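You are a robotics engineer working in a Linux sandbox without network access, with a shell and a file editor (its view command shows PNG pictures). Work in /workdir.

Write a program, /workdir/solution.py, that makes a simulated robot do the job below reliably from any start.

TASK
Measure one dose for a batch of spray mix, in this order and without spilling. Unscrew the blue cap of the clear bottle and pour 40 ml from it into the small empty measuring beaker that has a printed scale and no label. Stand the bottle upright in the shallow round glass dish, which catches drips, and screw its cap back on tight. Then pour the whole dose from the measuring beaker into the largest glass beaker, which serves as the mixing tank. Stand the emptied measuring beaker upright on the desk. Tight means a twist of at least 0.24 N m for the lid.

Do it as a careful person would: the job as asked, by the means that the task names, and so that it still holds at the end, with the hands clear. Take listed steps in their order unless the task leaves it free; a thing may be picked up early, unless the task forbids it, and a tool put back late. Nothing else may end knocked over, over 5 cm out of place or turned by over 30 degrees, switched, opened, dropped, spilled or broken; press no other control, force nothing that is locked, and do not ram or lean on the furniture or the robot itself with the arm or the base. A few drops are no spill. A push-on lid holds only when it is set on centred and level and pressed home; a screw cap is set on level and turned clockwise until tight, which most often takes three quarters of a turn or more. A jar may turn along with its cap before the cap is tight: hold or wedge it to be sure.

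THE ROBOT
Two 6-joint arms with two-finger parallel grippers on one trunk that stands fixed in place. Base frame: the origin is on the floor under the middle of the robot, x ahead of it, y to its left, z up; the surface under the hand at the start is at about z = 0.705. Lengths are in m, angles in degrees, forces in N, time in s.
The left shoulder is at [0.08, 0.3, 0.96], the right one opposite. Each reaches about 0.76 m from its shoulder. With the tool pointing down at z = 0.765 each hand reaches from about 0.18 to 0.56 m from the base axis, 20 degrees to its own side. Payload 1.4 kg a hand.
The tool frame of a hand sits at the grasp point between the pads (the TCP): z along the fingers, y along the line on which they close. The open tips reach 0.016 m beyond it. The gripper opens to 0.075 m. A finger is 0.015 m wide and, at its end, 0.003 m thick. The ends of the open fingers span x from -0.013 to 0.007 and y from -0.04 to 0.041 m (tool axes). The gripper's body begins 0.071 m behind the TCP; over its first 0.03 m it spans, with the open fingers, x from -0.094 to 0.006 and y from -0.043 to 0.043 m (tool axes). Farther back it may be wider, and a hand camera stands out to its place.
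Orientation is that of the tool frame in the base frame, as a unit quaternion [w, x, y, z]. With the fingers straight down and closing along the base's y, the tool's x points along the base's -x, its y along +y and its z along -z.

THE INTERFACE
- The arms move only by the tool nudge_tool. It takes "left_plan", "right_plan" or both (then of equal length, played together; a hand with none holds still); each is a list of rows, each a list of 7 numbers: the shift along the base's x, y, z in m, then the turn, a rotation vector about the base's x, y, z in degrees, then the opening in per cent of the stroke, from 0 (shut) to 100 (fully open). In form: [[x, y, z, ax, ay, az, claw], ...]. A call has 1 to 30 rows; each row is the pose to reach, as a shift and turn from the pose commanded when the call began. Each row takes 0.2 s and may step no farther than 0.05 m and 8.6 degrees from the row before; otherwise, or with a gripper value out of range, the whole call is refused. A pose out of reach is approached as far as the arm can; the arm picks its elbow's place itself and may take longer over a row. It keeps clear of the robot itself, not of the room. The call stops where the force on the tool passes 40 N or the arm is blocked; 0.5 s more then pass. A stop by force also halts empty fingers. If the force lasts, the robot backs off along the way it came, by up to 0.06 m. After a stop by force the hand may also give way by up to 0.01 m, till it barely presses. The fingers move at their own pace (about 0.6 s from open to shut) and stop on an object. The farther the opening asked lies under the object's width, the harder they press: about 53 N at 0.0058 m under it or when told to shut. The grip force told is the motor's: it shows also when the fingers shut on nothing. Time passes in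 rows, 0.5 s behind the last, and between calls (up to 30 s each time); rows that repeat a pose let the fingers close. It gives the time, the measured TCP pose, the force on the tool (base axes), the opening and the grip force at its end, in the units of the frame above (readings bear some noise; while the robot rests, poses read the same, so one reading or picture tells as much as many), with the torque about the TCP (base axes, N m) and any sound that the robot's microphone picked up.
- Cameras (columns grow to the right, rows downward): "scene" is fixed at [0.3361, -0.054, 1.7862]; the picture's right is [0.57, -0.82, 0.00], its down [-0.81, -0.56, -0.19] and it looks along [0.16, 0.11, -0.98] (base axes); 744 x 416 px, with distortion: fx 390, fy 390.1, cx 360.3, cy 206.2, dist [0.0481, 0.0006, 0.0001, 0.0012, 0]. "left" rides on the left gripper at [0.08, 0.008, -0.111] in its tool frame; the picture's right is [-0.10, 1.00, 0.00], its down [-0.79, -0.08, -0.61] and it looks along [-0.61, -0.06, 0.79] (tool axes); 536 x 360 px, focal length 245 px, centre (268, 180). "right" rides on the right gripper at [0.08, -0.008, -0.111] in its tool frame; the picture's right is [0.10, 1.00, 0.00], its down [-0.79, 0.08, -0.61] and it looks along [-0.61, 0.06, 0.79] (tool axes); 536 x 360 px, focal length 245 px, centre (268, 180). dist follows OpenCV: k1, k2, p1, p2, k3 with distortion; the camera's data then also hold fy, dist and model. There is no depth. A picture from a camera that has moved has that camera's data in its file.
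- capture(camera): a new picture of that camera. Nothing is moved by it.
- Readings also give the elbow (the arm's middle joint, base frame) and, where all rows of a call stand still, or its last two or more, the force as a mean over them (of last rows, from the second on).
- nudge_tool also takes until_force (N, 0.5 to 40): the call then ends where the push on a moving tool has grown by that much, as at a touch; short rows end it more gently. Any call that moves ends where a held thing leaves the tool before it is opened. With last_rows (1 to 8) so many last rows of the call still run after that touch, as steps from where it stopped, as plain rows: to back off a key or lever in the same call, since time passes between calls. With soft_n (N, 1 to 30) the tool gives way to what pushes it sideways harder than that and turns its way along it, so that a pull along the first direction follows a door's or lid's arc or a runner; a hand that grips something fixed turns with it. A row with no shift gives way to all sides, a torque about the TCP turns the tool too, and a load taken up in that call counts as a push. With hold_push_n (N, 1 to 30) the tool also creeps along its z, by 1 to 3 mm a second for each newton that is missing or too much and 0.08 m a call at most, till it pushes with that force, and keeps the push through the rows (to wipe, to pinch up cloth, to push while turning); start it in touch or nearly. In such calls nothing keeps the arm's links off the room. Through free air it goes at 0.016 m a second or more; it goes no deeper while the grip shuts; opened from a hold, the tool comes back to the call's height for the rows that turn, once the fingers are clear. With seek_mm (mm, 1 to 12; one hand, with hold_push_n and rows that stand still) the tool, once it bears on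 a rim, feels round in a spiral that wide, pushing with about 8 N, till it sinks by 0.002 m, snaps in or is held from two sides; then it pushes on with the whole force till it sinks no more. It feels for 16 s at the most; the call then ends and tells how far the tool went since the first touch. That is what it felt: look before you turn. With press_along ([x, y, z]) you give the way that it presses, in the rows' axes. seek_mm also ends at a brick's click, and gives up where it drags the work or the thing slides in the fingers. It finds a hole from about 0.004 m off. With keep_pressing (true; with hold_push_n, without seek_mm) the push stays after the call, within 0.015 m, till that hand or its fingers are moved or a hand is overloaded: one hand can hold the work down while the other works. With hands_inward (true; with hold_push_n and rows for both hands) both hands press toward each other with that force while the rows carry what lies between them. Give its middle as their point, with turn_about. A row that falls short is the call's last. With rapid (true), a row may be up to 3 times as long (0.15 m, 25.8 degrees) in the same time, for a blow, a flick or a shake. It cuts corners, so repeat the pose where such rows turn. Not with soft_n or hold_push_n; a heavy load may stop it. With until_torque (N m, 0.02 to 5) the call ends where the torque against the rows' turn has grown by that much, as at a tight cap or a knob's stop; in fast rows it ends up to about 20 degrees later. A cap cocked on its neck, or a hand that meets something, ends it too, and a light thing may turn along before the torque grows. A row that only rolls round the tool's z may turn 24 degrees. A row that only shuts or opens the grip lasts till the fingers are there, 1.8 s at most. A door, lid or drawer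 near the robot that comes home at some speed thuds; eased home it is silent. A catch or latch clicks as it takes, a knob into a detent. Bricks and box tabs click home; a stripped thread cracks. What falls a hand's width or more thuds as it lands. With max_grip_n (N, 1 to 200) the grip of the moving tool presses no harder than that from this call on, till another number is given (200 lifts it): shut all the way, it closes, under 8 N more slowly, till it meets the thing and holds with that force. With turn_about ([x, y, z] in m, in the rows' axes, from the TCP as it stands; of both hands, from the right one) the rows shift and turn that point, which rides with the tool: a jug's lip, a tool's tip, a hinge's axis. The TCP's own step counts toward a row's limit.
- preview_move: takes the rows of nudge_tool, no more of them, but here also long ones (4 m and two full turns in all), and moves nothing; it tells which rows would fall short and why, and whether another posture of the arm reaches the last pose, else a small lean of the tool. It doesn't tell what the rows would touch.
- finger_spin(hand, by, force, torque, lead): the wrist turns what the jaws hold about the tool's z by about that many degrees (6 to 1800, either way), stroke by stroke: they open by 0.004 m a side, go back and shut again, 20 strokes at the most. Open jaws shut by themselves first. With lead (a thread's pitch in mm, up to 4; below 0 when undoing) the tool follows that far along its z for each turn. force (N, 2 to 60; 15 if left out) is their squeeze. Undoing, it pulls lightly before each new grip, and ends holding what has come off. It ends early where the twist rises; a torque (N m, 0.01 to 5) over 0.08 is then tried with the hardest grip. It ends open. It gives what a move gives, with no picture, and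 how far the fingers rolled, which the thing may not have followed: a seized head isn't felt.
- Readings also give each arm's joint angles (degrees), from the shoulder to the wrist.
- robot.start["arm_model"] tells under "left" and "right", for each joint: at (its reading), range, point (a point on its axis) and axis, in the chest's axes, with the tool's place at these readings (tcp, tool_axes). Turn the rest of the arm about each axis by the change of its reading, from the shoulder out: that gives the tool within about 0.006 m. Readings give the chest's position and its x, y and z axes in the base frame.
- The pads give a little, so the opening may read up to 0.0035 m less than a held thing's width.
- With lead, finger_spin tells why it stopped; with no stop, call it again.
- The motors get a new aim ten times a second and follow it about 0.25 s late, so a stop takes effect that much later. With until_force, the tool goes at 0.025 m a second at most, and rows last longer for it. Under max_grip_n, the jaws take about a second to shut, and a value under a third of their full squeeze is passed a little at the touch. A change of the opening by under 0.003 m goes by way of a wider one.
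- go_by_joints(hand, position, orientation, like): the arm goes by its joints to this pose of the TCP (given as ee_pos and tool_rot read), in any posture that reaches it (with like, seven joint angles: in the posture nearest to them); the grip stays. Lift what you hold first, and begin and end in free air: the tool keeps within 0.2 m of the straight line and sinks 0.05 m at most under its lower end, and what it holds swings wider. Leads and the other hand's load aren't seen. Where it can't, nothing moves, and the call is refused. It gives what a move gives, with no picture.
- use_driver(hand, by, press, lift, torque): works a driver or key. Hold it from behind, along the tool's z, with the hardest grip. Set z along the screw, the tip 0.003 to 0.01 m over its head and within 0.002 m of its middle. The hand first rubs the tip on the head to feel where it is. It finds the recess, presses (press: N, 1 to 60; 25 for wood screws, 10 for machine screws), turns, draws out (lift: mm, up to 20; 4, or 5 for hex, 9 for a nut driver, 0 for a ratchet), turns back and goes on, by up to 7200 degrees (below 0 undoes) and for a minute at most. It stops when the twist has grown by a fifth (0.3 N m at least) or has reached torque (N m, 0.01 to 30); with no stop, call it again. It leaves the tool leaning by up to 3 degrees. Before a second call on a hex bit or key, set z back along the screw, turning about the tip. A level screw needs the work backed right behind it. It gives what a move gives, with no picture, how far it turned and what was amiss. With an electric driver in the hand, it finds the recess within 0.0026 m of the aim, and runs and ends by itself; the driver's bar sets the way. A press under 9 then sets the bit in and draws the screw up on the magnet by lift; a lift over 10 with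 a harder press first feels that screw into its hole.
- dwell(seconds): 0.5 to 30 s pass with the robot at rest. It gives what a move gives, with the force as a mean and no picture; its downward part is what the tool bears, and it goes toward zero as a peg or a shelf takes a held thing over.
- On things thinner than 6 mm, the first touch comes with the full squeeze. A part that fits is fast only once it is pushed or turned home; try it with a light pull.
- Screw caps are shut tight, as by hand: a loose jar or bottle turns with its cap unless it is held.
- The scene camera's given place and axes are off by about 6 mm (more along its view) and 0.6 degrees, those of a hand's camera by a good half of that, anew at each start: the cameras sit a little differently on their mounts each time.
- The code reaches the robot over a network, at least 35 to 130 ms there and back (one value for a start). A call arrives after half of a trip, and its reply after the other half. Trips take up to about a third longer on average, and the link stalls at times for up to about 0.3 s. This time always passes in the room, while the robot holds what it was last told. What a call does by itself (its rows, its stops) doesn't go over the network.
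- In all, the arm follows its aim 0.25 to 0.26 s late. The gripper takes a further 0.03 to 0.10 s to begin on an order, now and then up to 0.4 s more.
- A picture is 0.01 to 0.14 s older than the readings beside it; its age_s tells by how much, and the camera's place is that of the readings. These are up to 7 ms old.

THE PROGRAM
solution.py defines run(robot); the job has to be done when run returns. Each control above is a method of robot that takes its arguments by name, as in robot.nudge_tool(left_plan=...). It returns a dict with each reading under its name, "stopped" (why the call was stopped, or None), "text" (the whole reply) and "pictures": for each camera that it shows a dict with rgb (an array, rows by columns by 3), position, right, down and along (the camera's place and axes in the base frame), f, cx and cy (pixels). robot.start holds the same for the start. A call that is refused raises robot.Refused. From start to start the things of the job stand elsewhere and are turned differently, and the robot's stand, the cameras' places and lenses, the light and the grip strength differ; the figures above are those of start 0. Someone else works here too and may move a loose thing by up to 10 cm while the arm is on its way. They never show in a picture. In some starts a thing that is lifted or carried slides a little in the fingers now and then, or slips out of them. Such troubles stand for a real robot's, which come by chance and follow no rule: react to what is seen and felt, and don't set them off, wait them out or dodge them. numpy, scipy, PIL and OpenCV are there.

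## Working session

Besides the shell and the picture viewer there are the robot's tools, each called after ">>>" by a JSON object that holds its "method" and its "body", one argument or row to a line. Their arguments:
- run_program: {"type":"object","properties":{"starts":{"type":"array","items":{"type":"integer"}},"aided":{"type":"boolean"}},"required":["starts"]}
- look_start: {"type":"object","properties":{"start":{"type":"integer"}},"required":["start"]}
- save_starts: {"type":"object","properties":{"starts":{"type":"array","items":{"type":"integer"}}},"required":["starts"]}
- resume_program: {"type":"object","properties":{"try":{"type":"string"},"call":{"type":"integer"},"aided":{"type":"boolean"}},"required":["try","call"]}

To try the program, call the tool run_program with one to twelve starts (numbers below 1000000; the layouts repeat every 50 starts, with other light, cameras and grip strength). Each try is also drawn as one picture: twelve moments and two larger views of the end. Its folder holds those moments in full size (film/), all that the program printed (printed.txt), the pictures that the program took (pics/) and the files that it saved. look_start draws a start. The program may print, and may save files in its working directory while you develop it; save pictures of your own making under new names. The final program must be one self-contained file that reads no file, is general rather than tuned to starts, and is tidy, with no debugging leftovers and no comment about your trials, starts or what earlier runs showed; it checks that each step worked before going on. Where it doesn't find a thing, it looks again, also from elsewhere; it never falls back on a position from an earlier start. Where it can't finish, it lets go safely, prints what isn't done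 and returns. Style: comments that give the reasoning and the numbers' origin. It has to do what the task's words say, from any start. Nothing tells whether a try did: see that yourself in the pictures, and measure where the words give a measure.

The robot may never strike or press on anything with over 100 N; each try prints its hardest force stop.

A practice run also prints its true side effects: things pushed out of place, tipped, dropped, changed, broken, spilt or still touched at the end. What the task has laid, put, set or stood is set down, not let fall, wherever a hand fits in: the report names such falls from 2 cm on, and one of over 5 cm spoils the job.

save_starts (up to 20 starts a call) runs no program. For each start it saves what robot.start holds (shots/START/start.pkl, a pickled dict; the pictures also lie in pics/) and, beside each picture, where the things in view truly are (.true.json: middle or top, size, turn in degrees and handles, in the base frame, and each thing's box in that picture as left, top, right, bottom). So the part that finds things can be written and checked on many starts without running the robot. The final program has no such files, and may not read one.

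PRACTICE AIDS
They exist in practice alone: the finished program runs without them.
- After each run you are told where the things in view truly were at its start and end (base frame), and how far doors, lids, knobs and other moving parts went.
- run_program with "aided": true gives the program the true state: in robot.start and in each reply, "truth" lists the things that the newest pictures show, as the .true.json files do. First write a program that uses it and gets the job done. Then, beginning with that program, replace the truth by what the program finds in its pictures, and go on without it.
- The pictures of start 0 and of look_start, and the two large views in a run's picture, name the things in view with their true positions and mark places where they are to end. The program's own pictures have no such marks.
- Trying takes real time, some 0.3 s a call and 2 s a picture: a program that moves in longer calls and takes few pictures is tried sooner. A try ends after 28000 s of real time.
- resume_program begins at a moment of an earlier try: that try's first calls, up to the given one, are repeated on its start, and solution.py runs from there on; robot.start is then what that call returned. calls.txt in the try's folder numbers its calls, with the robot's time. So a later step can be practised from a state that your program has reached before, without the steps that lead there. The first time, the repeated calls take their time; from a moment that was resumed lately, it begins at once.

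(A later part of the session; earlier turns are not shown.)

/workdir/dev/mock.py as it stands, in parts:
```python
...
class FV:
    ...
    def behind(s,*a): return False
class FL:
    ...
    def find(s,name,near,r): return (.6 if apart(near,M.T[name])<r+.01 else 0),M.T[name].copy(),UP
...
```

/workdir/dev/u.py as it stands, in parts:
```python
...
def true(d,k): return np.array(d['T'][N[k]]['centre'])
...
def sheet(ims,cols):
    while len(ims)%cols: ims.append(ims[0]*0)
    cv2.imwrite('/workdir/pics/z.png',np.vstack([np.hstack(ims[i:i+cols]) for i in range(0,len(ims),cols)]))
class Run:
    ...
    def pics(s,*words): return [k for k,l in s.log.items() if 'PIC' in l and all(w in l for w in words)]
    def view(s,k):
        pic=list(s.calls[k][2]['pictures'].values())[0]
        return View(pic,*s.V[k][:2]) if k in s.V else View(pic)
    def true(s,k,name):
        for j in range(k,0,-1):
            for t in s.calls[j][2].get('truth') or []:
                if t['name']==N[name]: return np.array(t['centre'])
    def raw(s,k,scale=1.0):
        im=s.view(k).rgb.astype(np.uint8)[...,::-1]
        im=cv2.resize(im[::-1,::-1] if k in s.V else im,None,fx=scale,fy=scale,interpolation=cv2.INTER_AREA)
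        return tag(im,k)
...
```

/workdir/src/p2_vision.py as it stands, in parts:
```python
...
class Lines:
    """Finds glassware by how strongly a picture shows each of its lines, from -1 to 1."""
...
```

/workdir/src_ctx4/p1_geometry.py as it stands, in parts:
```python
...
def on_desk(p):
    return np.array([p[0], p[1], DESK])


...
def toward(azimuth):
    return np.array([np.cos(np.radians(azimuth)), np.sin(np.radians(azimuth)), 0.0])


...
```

```bash
cd /workdir; cat dev/wrap.py dev/mk.sh dev/u.py dev/lg.sh; cat dev/mock.py; cat dev/d2.py; ls runs | tail -20
```

```text
# ---- development wrapper
import sys as _sys, pickle as _pickle
REPLAY = globals().get("REPLAY")
_N = {"working methanol bottle": "B", "lid": "L", "one hundred millilitre beaker": "b", "petri dish": "D", "large beaker": "T"}
def _f(v, k=1000): return "(" + ",".join("%.0f" % (k * x) for x in v) + ")"
def _g(v): return "None" if v is None else "(" + ",".join("%.1f" % (1000 * x) for x in v) + ")"
class Dev:
    def __init__(s, robot, replay=None):
        s.robot, s.k, s.old, s.last, s.T, s.t = robot, 0, [], {}, {}, 0
        s.Refused = getattr(robot, "Refused", RuntimeError)
        s.start = getattr(robot, "start", None)
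        if replay:
            with open("/workdir/runs/%s/rec.pkl" % replay[0], "rb") as f:
                s.start = _pickle.load(f)
                while len(s.old) < replay[1]:
                    try: s.old.append(_pickle.load(f))
                    except EOFError: break
        s.f = open("rec.pkl" if robot is not None else "/dev/null", "wb")
        s.out = open("log.txt" if robot is not None else "/workdir/dev/replay.txt", "w")
        s.views = open("views.pkl" if robot is not None else "/workdir/runs/%s/views.pkl" % replay[0], "wb")
        _pickle.dump(s.start, s.f)
    def log(s, *a):
        print(*a, file=s.out, flush=True)
    def chain(s):
        f, names = _sys._getframe(2), []
        while f:
            n = f.f_code.co_name
            if n not in ("run", "<module>", "play", "follow", "call", "<lambda>", "look", "<listcomp>", "wrapped", "attempt") and "self" in f.f_locals and type(f.f_locals["self"]).__name__ in ("Job", "Arm", "Desk", "Pour"): names.append(n)
            f = f.f_back
        return ">".join(names[::-1])
    def __getattr__(s, name):
        def call(**kw):
            if s.k < len(s.old):
                n, _, r = s.old[s.k]
                assert n == name, ("replay differs", s.k, n, name)
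            elif s.robot is None:
                raise SystemExit("end of replay")
            else:
                r = getattr(s.robot, name)(**kw)
            s.k += 1
            _pickle.dump((name, kw, r), s.f); s.f.flush()
            s.t = r.get("time", s.t)
            line = "%d t%.0f %s " % (s.k, s.t, s.chain())
            if name == "capture": line += "PIC " + kw["camera"]
            for h in ("left", "right"):
                if h + "_plan" in kw:
                    rows = kw[h + "_plan"]
                    line += "%s%d d%s r%s c%.0f ->%s F%s M%s o%.1f " % (h[0].upper(), len(rows), _f(rows[-1][:3]), _f(rows[-1][3:6], 1), rows[-1][6], _f(r[h + "_ee_pos"]), _f(r[h + "_ft_force"], 1), _f(r[h + "_torque"], 100), 1000 * r[h + "_opening"])
            line += " ".join("%s=%s" % kv for kv in kw.items() if not kv[0].endswith("_plan") and kv[0] != "camera")
            if r.get("stopped"): line += " STOP:" + str(r["stopped"])
            extra = [l for l in r["text"].split("\n") if l.strip() and not l.startswith(("time", "left_", "right_", "chest", "left joints", "right joints", "taken"))]
            if extra: line += " TXT:" + " ".join(extra)[:200]
            for t in r.get("truth") or []:
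                k = _N.get(t["name"])
                if k:
                    s.T[k] = t
                    v = np.r_[1000 * np.array(t["centre"]), t.get("tilt", 0) or 0, (t.get("yaw", 0) or 0) / 3]
                    if k not in s.last or np.abs(v - s.last[k]).max() > 1.01:
                        s.last[k] = v; line += " |%s%s t%.0f y%.0f" % (k, _f(v[:3], 1), v[3], 3 * v[4])
            s.log(line)
            return r
        return call
def _spy(owner, name, show):
    inner = owner[name] if isinstance(owner, dict) else getattr(owner, name)
    def wrapped(*a, **kw):
        out = inner(*a, **kw)
        try: DEV.log("    %s %s" % (name, show(out, *a, **kw)))
        except Exception as e: DEV.log("    %s ?%r" % (name, e))
        return out
    if isinstance(owner, dict): owner[name] = wrapped
    else: setattr(owner, name, wrapped)
_spy(globals(), "fit_ring", lambda o, v, near, *a, **k: "near%s -> %s" % (_g(near), _g(o)))
_spy(globals(), "fit_cap", lambda o, v, near, *a, **k: "near%s -> %s" % (_g(near), _g(o)))
_spy(globals(), "cap_from_side", lambda o, v, near, *a, **k: "near%s -> %s" % (_g(near), _g(o)))
_spy(Lines, "find", lambda o, s, name, near, r: "%s near%s r%.2f -> %.2f %s axis%s" % (name, _f(near), r, o[0], _g(o[1]), _f(o[2][:2], 57)))
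_spy(Lines, "bottle_axis", lambda o, *a: _f(o[:2], 57))
_spy(Gauge, "volume", lambda o, g: "%s calm %.2f %s" % (o and round(o, 1), g.clearness, _g(g.fitted[5:]) if o else ""))
_spy(Pour, "tip_to", lambda o, p, *a: "%.1f read %.2f" % (p.tilt, angle_between(p.right.pose[1] @ p.right.held.axis, UP)))
_spy(Pour, "watch", lambda o, p: "rim%s" % _g(p.rim))
_spy(Job, "survey", lambda o, j: str({k: _f(v[:2]) for k, v in j.feet.items()}) + " front %.3f back %.3f cams %s %s" % (j.desk.front, j.desk.back, _g(j.left.camera), _g(j.right.camera)))
_spy(Job, "plan_station", lambda o, j: "%s %.0f %.0f" % (_f(j.station[0][:2]), *j.station[1:]))
_spy(Job, "recover", lambda o, j, t: "TROUBLE " + str(t))
def _keep(o, arm):
    _pickle.dump((DEV.k, o.position, o.axes, arm.pose, arm.held and (arm.held.name, arm.held.foot, arm.held.axis)), DEV.views); DEV.views.flush()
_look = Arm.look
def look(self):
    o = _look(self); _keep(o, self); return o
Arm.look = look
_job_run = run
def run(robot):
    global DEV
    DEV = Dev(robot, REPLAY)
    _job_run(DEV)
#!/bin/bash
# mk.sh [folder call] : dev build;  extra patches in dev/extra.py
cd /workdir
cat src/p1_*.py src/p2_*.py src/p3_*.py src/p3b_*.py src/p4_*.py > solution.py
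[ -n "$1" ] && echo "REPLAY = ('$1', $2)" >> solution.py
[ -f dev/extra.py ] && cat dev/extra.py >> solution.py
cat dev/wrap.py >> solution.py
python -c "compile(open('solution.py').read(),'s','exec')"
import sys,pickle,glob,time
for _f in ('p1_geometry','p2_vision'): exec(compile(open('/workdir/src/%s.py'%_f).read(),_f,'exec'))
np.set_printoptions(precision=1,suppress=True,linewidth=200)
N=dict(beaker="one hundred millilitre beaker", dish="petri dish", tank="large beaker",bottle="working methanol bottle",cap="lid")
def tp(d,h):
    w,x,y,z=d[h+'_tool_rot'];return np.array(d[h+'_ee_pos']),Rotation.from_quat([x,y,z,w]).as_matrix()
def load(f,mount=None):
    if not f.endswith('.pkl'): f=glob.glob(f+'*.pkl')[0]
    d=pickle.load(open(f,'rb'));cam=list(d['pictures'])[0]
    if cam=='scene': return View(d['pictures'][cam]),d
    p,R=tp(d,cam);return View(d['pictures'][cam],p+R@(mount or d['mount'])[cam],CAMERA_AXES[cam]@R.T),d
def true(d,k): return np.array(d['T'][N[k]]['centre'])
def look_at(v,c,size=(240,330),scale=0.00033):
    a=unit(c-v.position);r=unit(np.cross(a,UP));u=np.cross(r,a)
    X,Y=np.meshgrid(np.arange(size[0])-size[0]/2,size[1]/2-np.arange(size[1]))
    px=v.pixels(c+scale*(X[...,None]*r+Y[...,None]*u)).astype(np.float32)
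    return cv2.remap(v.rgb,px[...,0],px[...,1],cv2.INTER_CUBIC).clip(0,255).astype(np.uint8)[...,::-1].copy()
def sheet(ims,cols):
    while len(ims)%cols: ims.append(ims[0]*0)
    cv2.imwrite('/workdir/pics/z.png',np.vstack([np.hstack(ims[i:i+cols]) for i in range(0,len(ims),cols)]))
class Run:
    def __init__(s,name):
        f=open('/workdir/runs/%s/rec.pkl'%name,'rb');s.start=pickle.load(f);s.calls=[None];s.V={};s.name=name
        try:
            while True: s.calls.append(pickle.load(f))
        except (EOFError,pickle.UnpicklingError): pass
        try:
            f=open('/workdir/runs/%s/views.pkl'%name,'rb')
            while True: k,*r=pickle.load(f);s.V[k]=r
        except (EOFError,FileNotFoundError): pass
        s.log={int(l.split()[0]):l for l in open('/workdir/runs/%s/log.txt'%name) if l[0].isdigit()}
    def pics(s,*words): return [k for k,l in s.log.items() if 'PIC' in l and all(w in l for w in words)]
    def view(s,k):
        pic=list(s.calls[k][2]['pictures'].values())[0]
        return View(pic,*s.V[k][:2]) if k in s.V else View(pic)
    def true(s,k,name):
        for j in range(k,0,-1):
            for t in s.calls[j][2].get('truth') or []:
                if t['name']==N[name]: return np.array(t['centre'])
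    def raw(s,k,scale=1.0):
        im=s.view(k).rgb.astype(np.uint8)[...,::-1]
        im=cv2.resize(im[::-1,::-1] if k in s.V else im,None,fx=scale,fy=scale,interpolation=cv2.INTER_AREA)
        return tag(im,k)
def tag(im,t):
    im=im.copy();cv2.putText(im,str(t),(3,12),0,0.45,(0,255,255),1);return im
def crop(v,c,half=70,z=3,img=None,pts=()):
    u,w=np.round(v.pixels(c)).astype(int)
    im=np.pad(v.rgb if img is None else img,((200,200),(200,200),(0,0)))[w+200-half:w+200+half,u+200-half:u+200+half]
    im=cv2.resize(im.clip(0,255).astype(np.uint8)[...,::-1],None,fx=z,fy=z,interpolation=cv2.INTER_CUBIC)
    for p,col in pts:
        for x,y in p: cv2.circle(im,(int((x-u+half+.5)*z),int((y-w+half+.5)*z)),1,col,-1)
    return im[::-1,::-1].copy()
def grey(a,k): return np.dstack([128+k*(a-np.median(a))]*3)
#!/bin/bash
# lg.sh run from to [width]: compact log between first match of from and first later match of to
awk -v a="$2" -v b="$3" '$0~a{f=1} f&&$0~b&&n++>0{exit} f' /workdir/runs/$1/log.txt | grep -v " PIC \(left\|right\)$" | sed -E 's/^([0-9]+ t[0-9]+ )[a-z_]+>/\1/; s/ near\([^)]*\)//; s/ TXT:(.{0,70})[^|]*/ TXT:\1/' | awk '/^    /{sub(/^ +/,""); printf " {%s}",$0;next} {printf "\n%s",$0}' | cut -c1-${4:-230}; echo
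"""Kinematic mock: checks planning and flow for all layouts, with perfect vision."""
import sys,pickle,time,traceback
import numpy as np
for _f in ('p1_geometry','p2_vision','p3_motion','p3b_dose','p4_job'): exec(compile(open('/workdir/src/%s.py'%_f).read(),_f,'exec'))
N=dict(beaker="one hundred millilitre beaker", dish="petri dish", tank="large beaker",bottle="working methanol bottle")
LAY=pickle.load(open('/workdir/dev/lay.pk','rb'))
class Mock:
    class Refused(Exception): pass
    def __init__(s,T):
        s.T={k:v.copy() for k,v in T.items()};s.t=0;s.calls=0;s.pics=0;s.minspare=99;s.vol=0;s.low={}
        s.cmd={h:(np.array([.4,-.3*sd,.885]),tool_frame(0,0)) for h,sd in SIDE.items()};s.at=dict(s.cmd);s.op={h:.075 for h in SIDE};s.hold={h:None for h in SIDE}
        s.twist=0;s.capfree=False;s.start=s.reply();s.start['pictures']={h:None for h in SIDE}
    def reply(s,stopped=None):
        r=dict(stopped=stopped,time=s.t,text='')
        for h in SIDE:
            x,y,z,w=Rotation.from_matrix(s.at[h][1]).as_quat();r[h+'_ee_pos']=list(s.at[h][0]);r[h+'_tool_rot']=[w,x,y,z];r[h+'_opening']=s.op[h]
        return r
    def capture(s,camera): s.pics+=1;return {'pictures':{camera:None}}
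    def ring(s):
        if s.hold['right']: p,R=s.at['right'];return p+R@(s.hold['right'][1]+RING_HEIGHT*s.hold['right'][2])
        return s.T['bottle']+RING_HEIGHT*UP
    def nudge_tool(s,**kw):
        s.calls+=1;stop=None
        for h in SIDE:
            rows=kw.get(h+'_plan')
            if not rows: continue
            assert len(rows)<=30;p0,R0=prev=s.cmd[h]
            for r in rows:
                pose=(p0+r[:3],from_rotvec(r[3:6])@R0)
                assert strides(prev,pose,.05,8.6)<=1,('row too long',r)
                q=joints_for(h,*pose);sp=-99 if q is None else np.min([q-JOINT_LOW,JOINT_HIGH-q]);s.minspare=min(s.minspare,sp)
                if h=='left' and s.hold[h] and s.hold[h][0]=='cap' and not s.capfree:
                    s.twist+=rotvec(pose[1]@prev[1].T)[2]
                    if s.twist<0 and 'until_torque' in kw: s.twist=0;stop='torque';pose=prev;break
                prev=pose;s.t+=.2
            s.cmd[h]=prev;p,R=prev;p=p.copy()
            if h=='left' and s.capfree and s.job.in_dish and (s.ring()+CAP_LOOSE*UP-p-R@s.hold[h][1])[2]>0: p=p+(s.ring()+CAP_LOOSE*UP-p-R@s.hold[h][1]);s.cmd[h]=(p,R);s.capfree=False
            elif s.hold[h] and s.hold[h][0]=='cap' and s.twist>290 and rows[-1][2]>.02: s.capfree=True
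            if s.hold[h] and s.hold[h][0]!='cap':
                f=p+R@s.hold[h][1];fl=DESK+(.004 if apart(f,s.T['dish'])<.012 or s.job.in_dish and s.hold[h][0]=='bottle' else 0);p[2]+=max(0,fl-f[2]);s.T[s.hold[h][0]]=p+R@s.hold[h][1]
                if s.job.in_dish and h=='right': s.T['dish']=on_desk(f)
            s.at[h]=(p,R);c=rows[-1][6]
            if c>0: s.hold[h]=None;s.op[h]=.075*c/100
            elif not s.hold[h]:
                s.t+=.8
                n='bottle' if h=='right' else 'cap' if apart(p,s.T['bottle'])<.02 else 'beaker'
                s.op[h]=WIDTHS[n]-.002;s.hold[h]=(n,(s.T.get(n,s.ring()+CAP_LOOSE*UP)-p)@R,UP@R)
            if h=='right' and s.hold[h]: D=max(1e-6,8*(angle_between(R@s.hold[h][2],UP)-86.5)-s.vol);s.vol+=D-(D**-.5+.12)**-2
        s.t+=.5
        return s.reply(stop)
M=None
class FV:
    def __init__(s,pic,position=None,axes=None): s.position=position
    def behind(s,*a): return False
class FL:
    def __init__(s,v,h=None): pass
    def bottle_axis(s,n): return UP
    def find(s,name,near,r): return (.6 if apart(near,M.T[name])<r+.01 else 0),M.T[name].copy(),UP
    def refine(s,name,f,a): return (.6 if apart(f,M.T[name])<.01 else 0),M.T[name].copy(),UP
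class FG(Gauge):
    def __init__(s,v,rim,axis): s.rim,s.axis=rim,axis
    def volume(s): return M.vol if M.vol>8 and not M.job.beaker_home else None
View,Lines,Gauge=FV,FL,FG
camera_place=lambda h,p: CAMERA_PLACE[h]
fit_cap=lambda v,near,r,shape,axis=UP: M.ring()+CAP_TIGHT*UP
fit_ring=lambda v,near,r,axis=UP,cap=None: M.ring()
cap_from_side=lambda v,near,r: M.at['left'][0]+M.at['left'][1]@M.hold['left'][1] if M.hold['left'] else M.ring()+CAP_LOOSE*UP
def survey(self):
    for arm in (self.left,self.right): arm.follow([self.aside(arm)])
    self.feet.update({k:v.copy() for k,v in M.T0.items()});places=np.array(list(self.feet.values()))
    self.desk.back=max(M.T0['beaker'][0]+.15,places[:,0].max()+.075);self.desk.wall=min(Desk.WALL_Y,places[:,1].min()-.28);self.desk.front=M.T0['beaker'][0]-.15
Job.survey=survey
def ffa(self,view,name,near=None): self.feet[name]=M.T[name].copy()
Job.find_from_above=ffa
_init=Job.__init__
def init(self,r): _init(self,r);r.job=self
Job.__init__=init
_roomiest=roomiest;LOG=[]
def roomiest(options,room,**kw):
    t=time.time();o=_roomiest(options,room,**kw);who=sys._getframe(1).f_code.co_qualname.replace('Job.','').replace('.<locals>','').replace('Desk.','')
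    LOG.append((who,None if o is None else room(o),time.time()-t,o));return o
def one(T0,T=None,verbose=False):
    global M
    M=Mock(T or T0);M.T0=T0;LOG.clear();import io,contextlib;out=io.StringIO();t=time.time()
    with contextlib.redirect_stdout(out):
        try: run(M)
        except Exception: print(traceback.format_exc()[-700:])
    worst={}
    for w,r,dt,o in LOG:
        if r is not None and not w.endswith('.room'): worst[w]=min(worst.get(w,1),r)
    st=M.job.station
    txt=out.getvalue().replace('The job is done.','').replace('The measuring beaker holds ','').replace('\n',' ')
    return txt,'t%.0f c%d p%d cpu%.0f spare%.0f'%(M.t,M.calls,M.pics,time.time()-t,M.minspare)+(' W(%.2f,%.2f) drag%.2f'%(*st[0][:2],apart(st[0],T0['dish'])) if st else '')+' '+' '.join('%s:%.0f'%(w,r*1000) for w,r in worst.items() if r<.02)
def layout(s): return {k:on_desk(LAY[s][n]['centre']) for k,n in N.items()}
if __name__=='__main__':
    for s in map(int,sys.argv[1:]) if sys.argv[1:] else range(20): print(s,*one(layout(s)),flush=True)
from u import *
BAND=3
OUTLINES['dish']=dict(circles=[(0.0355,0.0020,BAND),(0.0432,0.0135,DARK_LINE)])
_resp=Lines.response
def mk(v,sig,div,w):
    L=Lines(v)
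    b=cv2.GaussianBlur(np.log(v.rgb[...,2]+12),(0,0),sig)/div
    s=lambda dx,dy: cv2.Sobel(b,cv2.CV_32F,dx,dy,ksize=1 if 2 in (dx,dy) else 3)
    L.fields[BAND]=[s(2,0),s(1,1)/4,s(0,2)]
    L.response=lambda look,f,nx,ny:_resp(DARK_LINE if look==BAND else look,f,nx,ny)
    return L
if __name__=='__main__':
  data=[]
  for n in ['012_start%d'%s for s in (2,4,5,6,9,10,18)]+['011_start3','011_start9','011_start18']:
    r=Run(n)
    a=r.pics('PIC right','stand_in_dish>approach')[0];u=r.pics('stand_in_dish PIC right')[0];c=r.pics('pour_dose>check_bottle')[0]
    (p,R),held=r.V[c][2:4]
    data.append((n,r.view(a),r.view(u),on_desk(r.true(u,'dish')),r.view(c),p+R@held[1]-.03*UP))
  for sig,div,cs in ((.9,.06,None),(1.6,.02,None),(1.6,.01,None),(2.2,.01,None),(1.6,.01,1)):
    OUTLINES['dish']=dict(circles=[(0.0355,0.0020,BAND),(0.0432,0.0135,DARK_LINE)][:cs])
    A=[];U=[];C=[]
    for n,va,vu,t,vc,f in data:
        A.append(mk(va,sig,div,0).find('dish',t,.02)[0]);s,x,ax=mk(vu,sig,div,0).find('dish',t,.02);U.append((s*100,*((x-t)*1000)));C.append(mk(vc,sig,div,0).find('dish',f,.02)[0])
    print(sig,div,cs,'appr',(np.array(A)*100).round(),'\n   under',np.array(U)[:,0].round(),'chance',(np.array(C)*100).round())
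    print('   err',np.array(U)[:,1:].round().astype(int).tolist())
009_start65
009_start67
009_start68
009_start69
010_start0
010_start12
010_start18
010_start7
011_start1
011_start18
011_start3
011_start9
012_start1
012_start10
012_start18
012_start2
012_start4
012_start5
012_start6
012_start9
```

```bash
cd /workdir; for s in 2 4 5 6 9 10 18; do echo "== $s"; awk '/empty_beaker/{f=1} f' runs/012_start$s/log.txt | grep -E "find tank" | sed -E 's/near\([^)]*\) //' | tr '\n' ';' | cut -c1-330; echo; done; ls runs/012_start2 runs/012_start2/film; cat runs/012_start2/printed.txt | tail
```

```text
== 2
    find tank r0.03 -> 0.60 (370.8,80.3,699.8) axis(1,-2);    find tank r0.02 -> 0.47 (370.1,82.0,703.8) axis(2,-1);    find tank r0.02 -> 0.38 (371.1,83.1,704.1) axis(1,-2);

== 4
    find tank r0.03 -> 0.52 (454.0,192.4,708.2) axis(0,-1);    find tank r0.02 -> 0.45 (454.6,197.2,705.8) axis(-1,-1);    find tank r0.02 -> 0.43 (451.7,195.9,706.6) axis(0,-1);

== 5
    find tank r0.03 -> 0.44 (520.2,258.9,699.6) axis(3,1);    find tank r0.02 -> 0.42 (519.7,257.1,702.2) axis(3,2);    find tank r0.02 -> 0.41 (525.1,259.0,705.6) axis(2,2);

== 6
    find tank r0.03 -> 0.59 (376.9,193.9,711.9) axis(-2,-3);    find tank r0.02 -> 0.50 (377.5,200.0,704.6) axis(-2,-4);    find tank r0.02 -> 0.42 (378.4,193.1,707.0) axis(-3,-3);

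== 9
    find tank r0.03 -> 0.63 (406.0,35.9,703.5) axis(3,3);    find tank r0.02 -> 0.50 (404.0,29.9,707.9) axis(3,4);    find tank r0.02 -> 0.37 (405.1,34.7,705.8) axis(3,3);

== 10
    find tank r0.03 -> 0.64 (364.4,184.7,704.0) axis(2,3);    find tank r0.02 -> 0.43 (368.9,187.1,707.2) axis(1,2);    find tank r0.02 -> 0.40 (368.2,187.7,707.4) axis(2,2);

== 18
    find tank r0.03 -> 0.62 (360.4,157.9,702.5) axis(2,3);    find tank r0.02 -> 0.41 (364.5,159.3,707.1) axis(1,3);    find tank r0.02 -> 0.38 (365.1,160.3,708.2) axis(1,3);

runs/012_start2:
calls.txt
film
film.png
log.txt
pics
printed.txt
rec.pkl
solution.py
views.pkl

runs/012_start2/film:
00_0s.png
01_18s.png
02_44s.png
03_67s.png
04_95s.png
05_124s.png
06_148s.png
07_187s.png
08_240s.png
09_320s.png
10_396s.png
11_461s.png
The measuring beaker holds 40.5 ml.
While trying to stand the bottle in the dish: the dish is not under the bottle
The job is done.
```

```bash
cd /workdir/dev; cat > tk.py <<'E'
from u import *
for s in (2,4,5,6,9,10,18):
    r=Run('012_start%d'%s);out=[]
    for k in r.pics('empty_beaker PIC left'):
        v=r.view(k);(p,R),h=r.V[k][2:4];t=on_desk(r.true(k,'tank'))
        m=v.behind(p+R@(h[1]+.036*h[2]),R@h[2],.029,.039)
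        out.append([Lines(v).find('tank',t,.02)[0],Lines(v,m).find('tank',t,.02)[0]]+[Lines(v).find('tank',t+.085*toward(a),.02)[0] for a in (0,120,240)])
    print(s,(np.array(out)*100).round().astype(int).tolist())
ims=[]
for s in (2,5):
    r=Run('012_start%d'%s)
    ims+=[r.raw(k,.75) for k in r.pics('empty_beaker PIC left')+r.pics('stand_beaker PIC left')]
sheet(ims,3)
E
python tk.py
```

```text
2 [[47, 52, 15, 16, 23], [39, 50, 39, 24, 30]]
4 [[45, 42, 18, 13, 21], [42, 51, 20, 24, 31]]
5 [[42, 39, 16, 20, 8], [35, 48, 18, 20, 23]]
6 [[50, 47, 12, 16, 21], [41, 55, 23, 34, 25]]
9 [[50, 52, 15, 20, 23], [37, 45, 22, 28, 27]]
10 [[43, 40, 26, 13, 15], [31, 50, 25, 20, 29]]
18 [[41, 37, 22, 12, 20], [38, 48, 21, 16, 30]]
```

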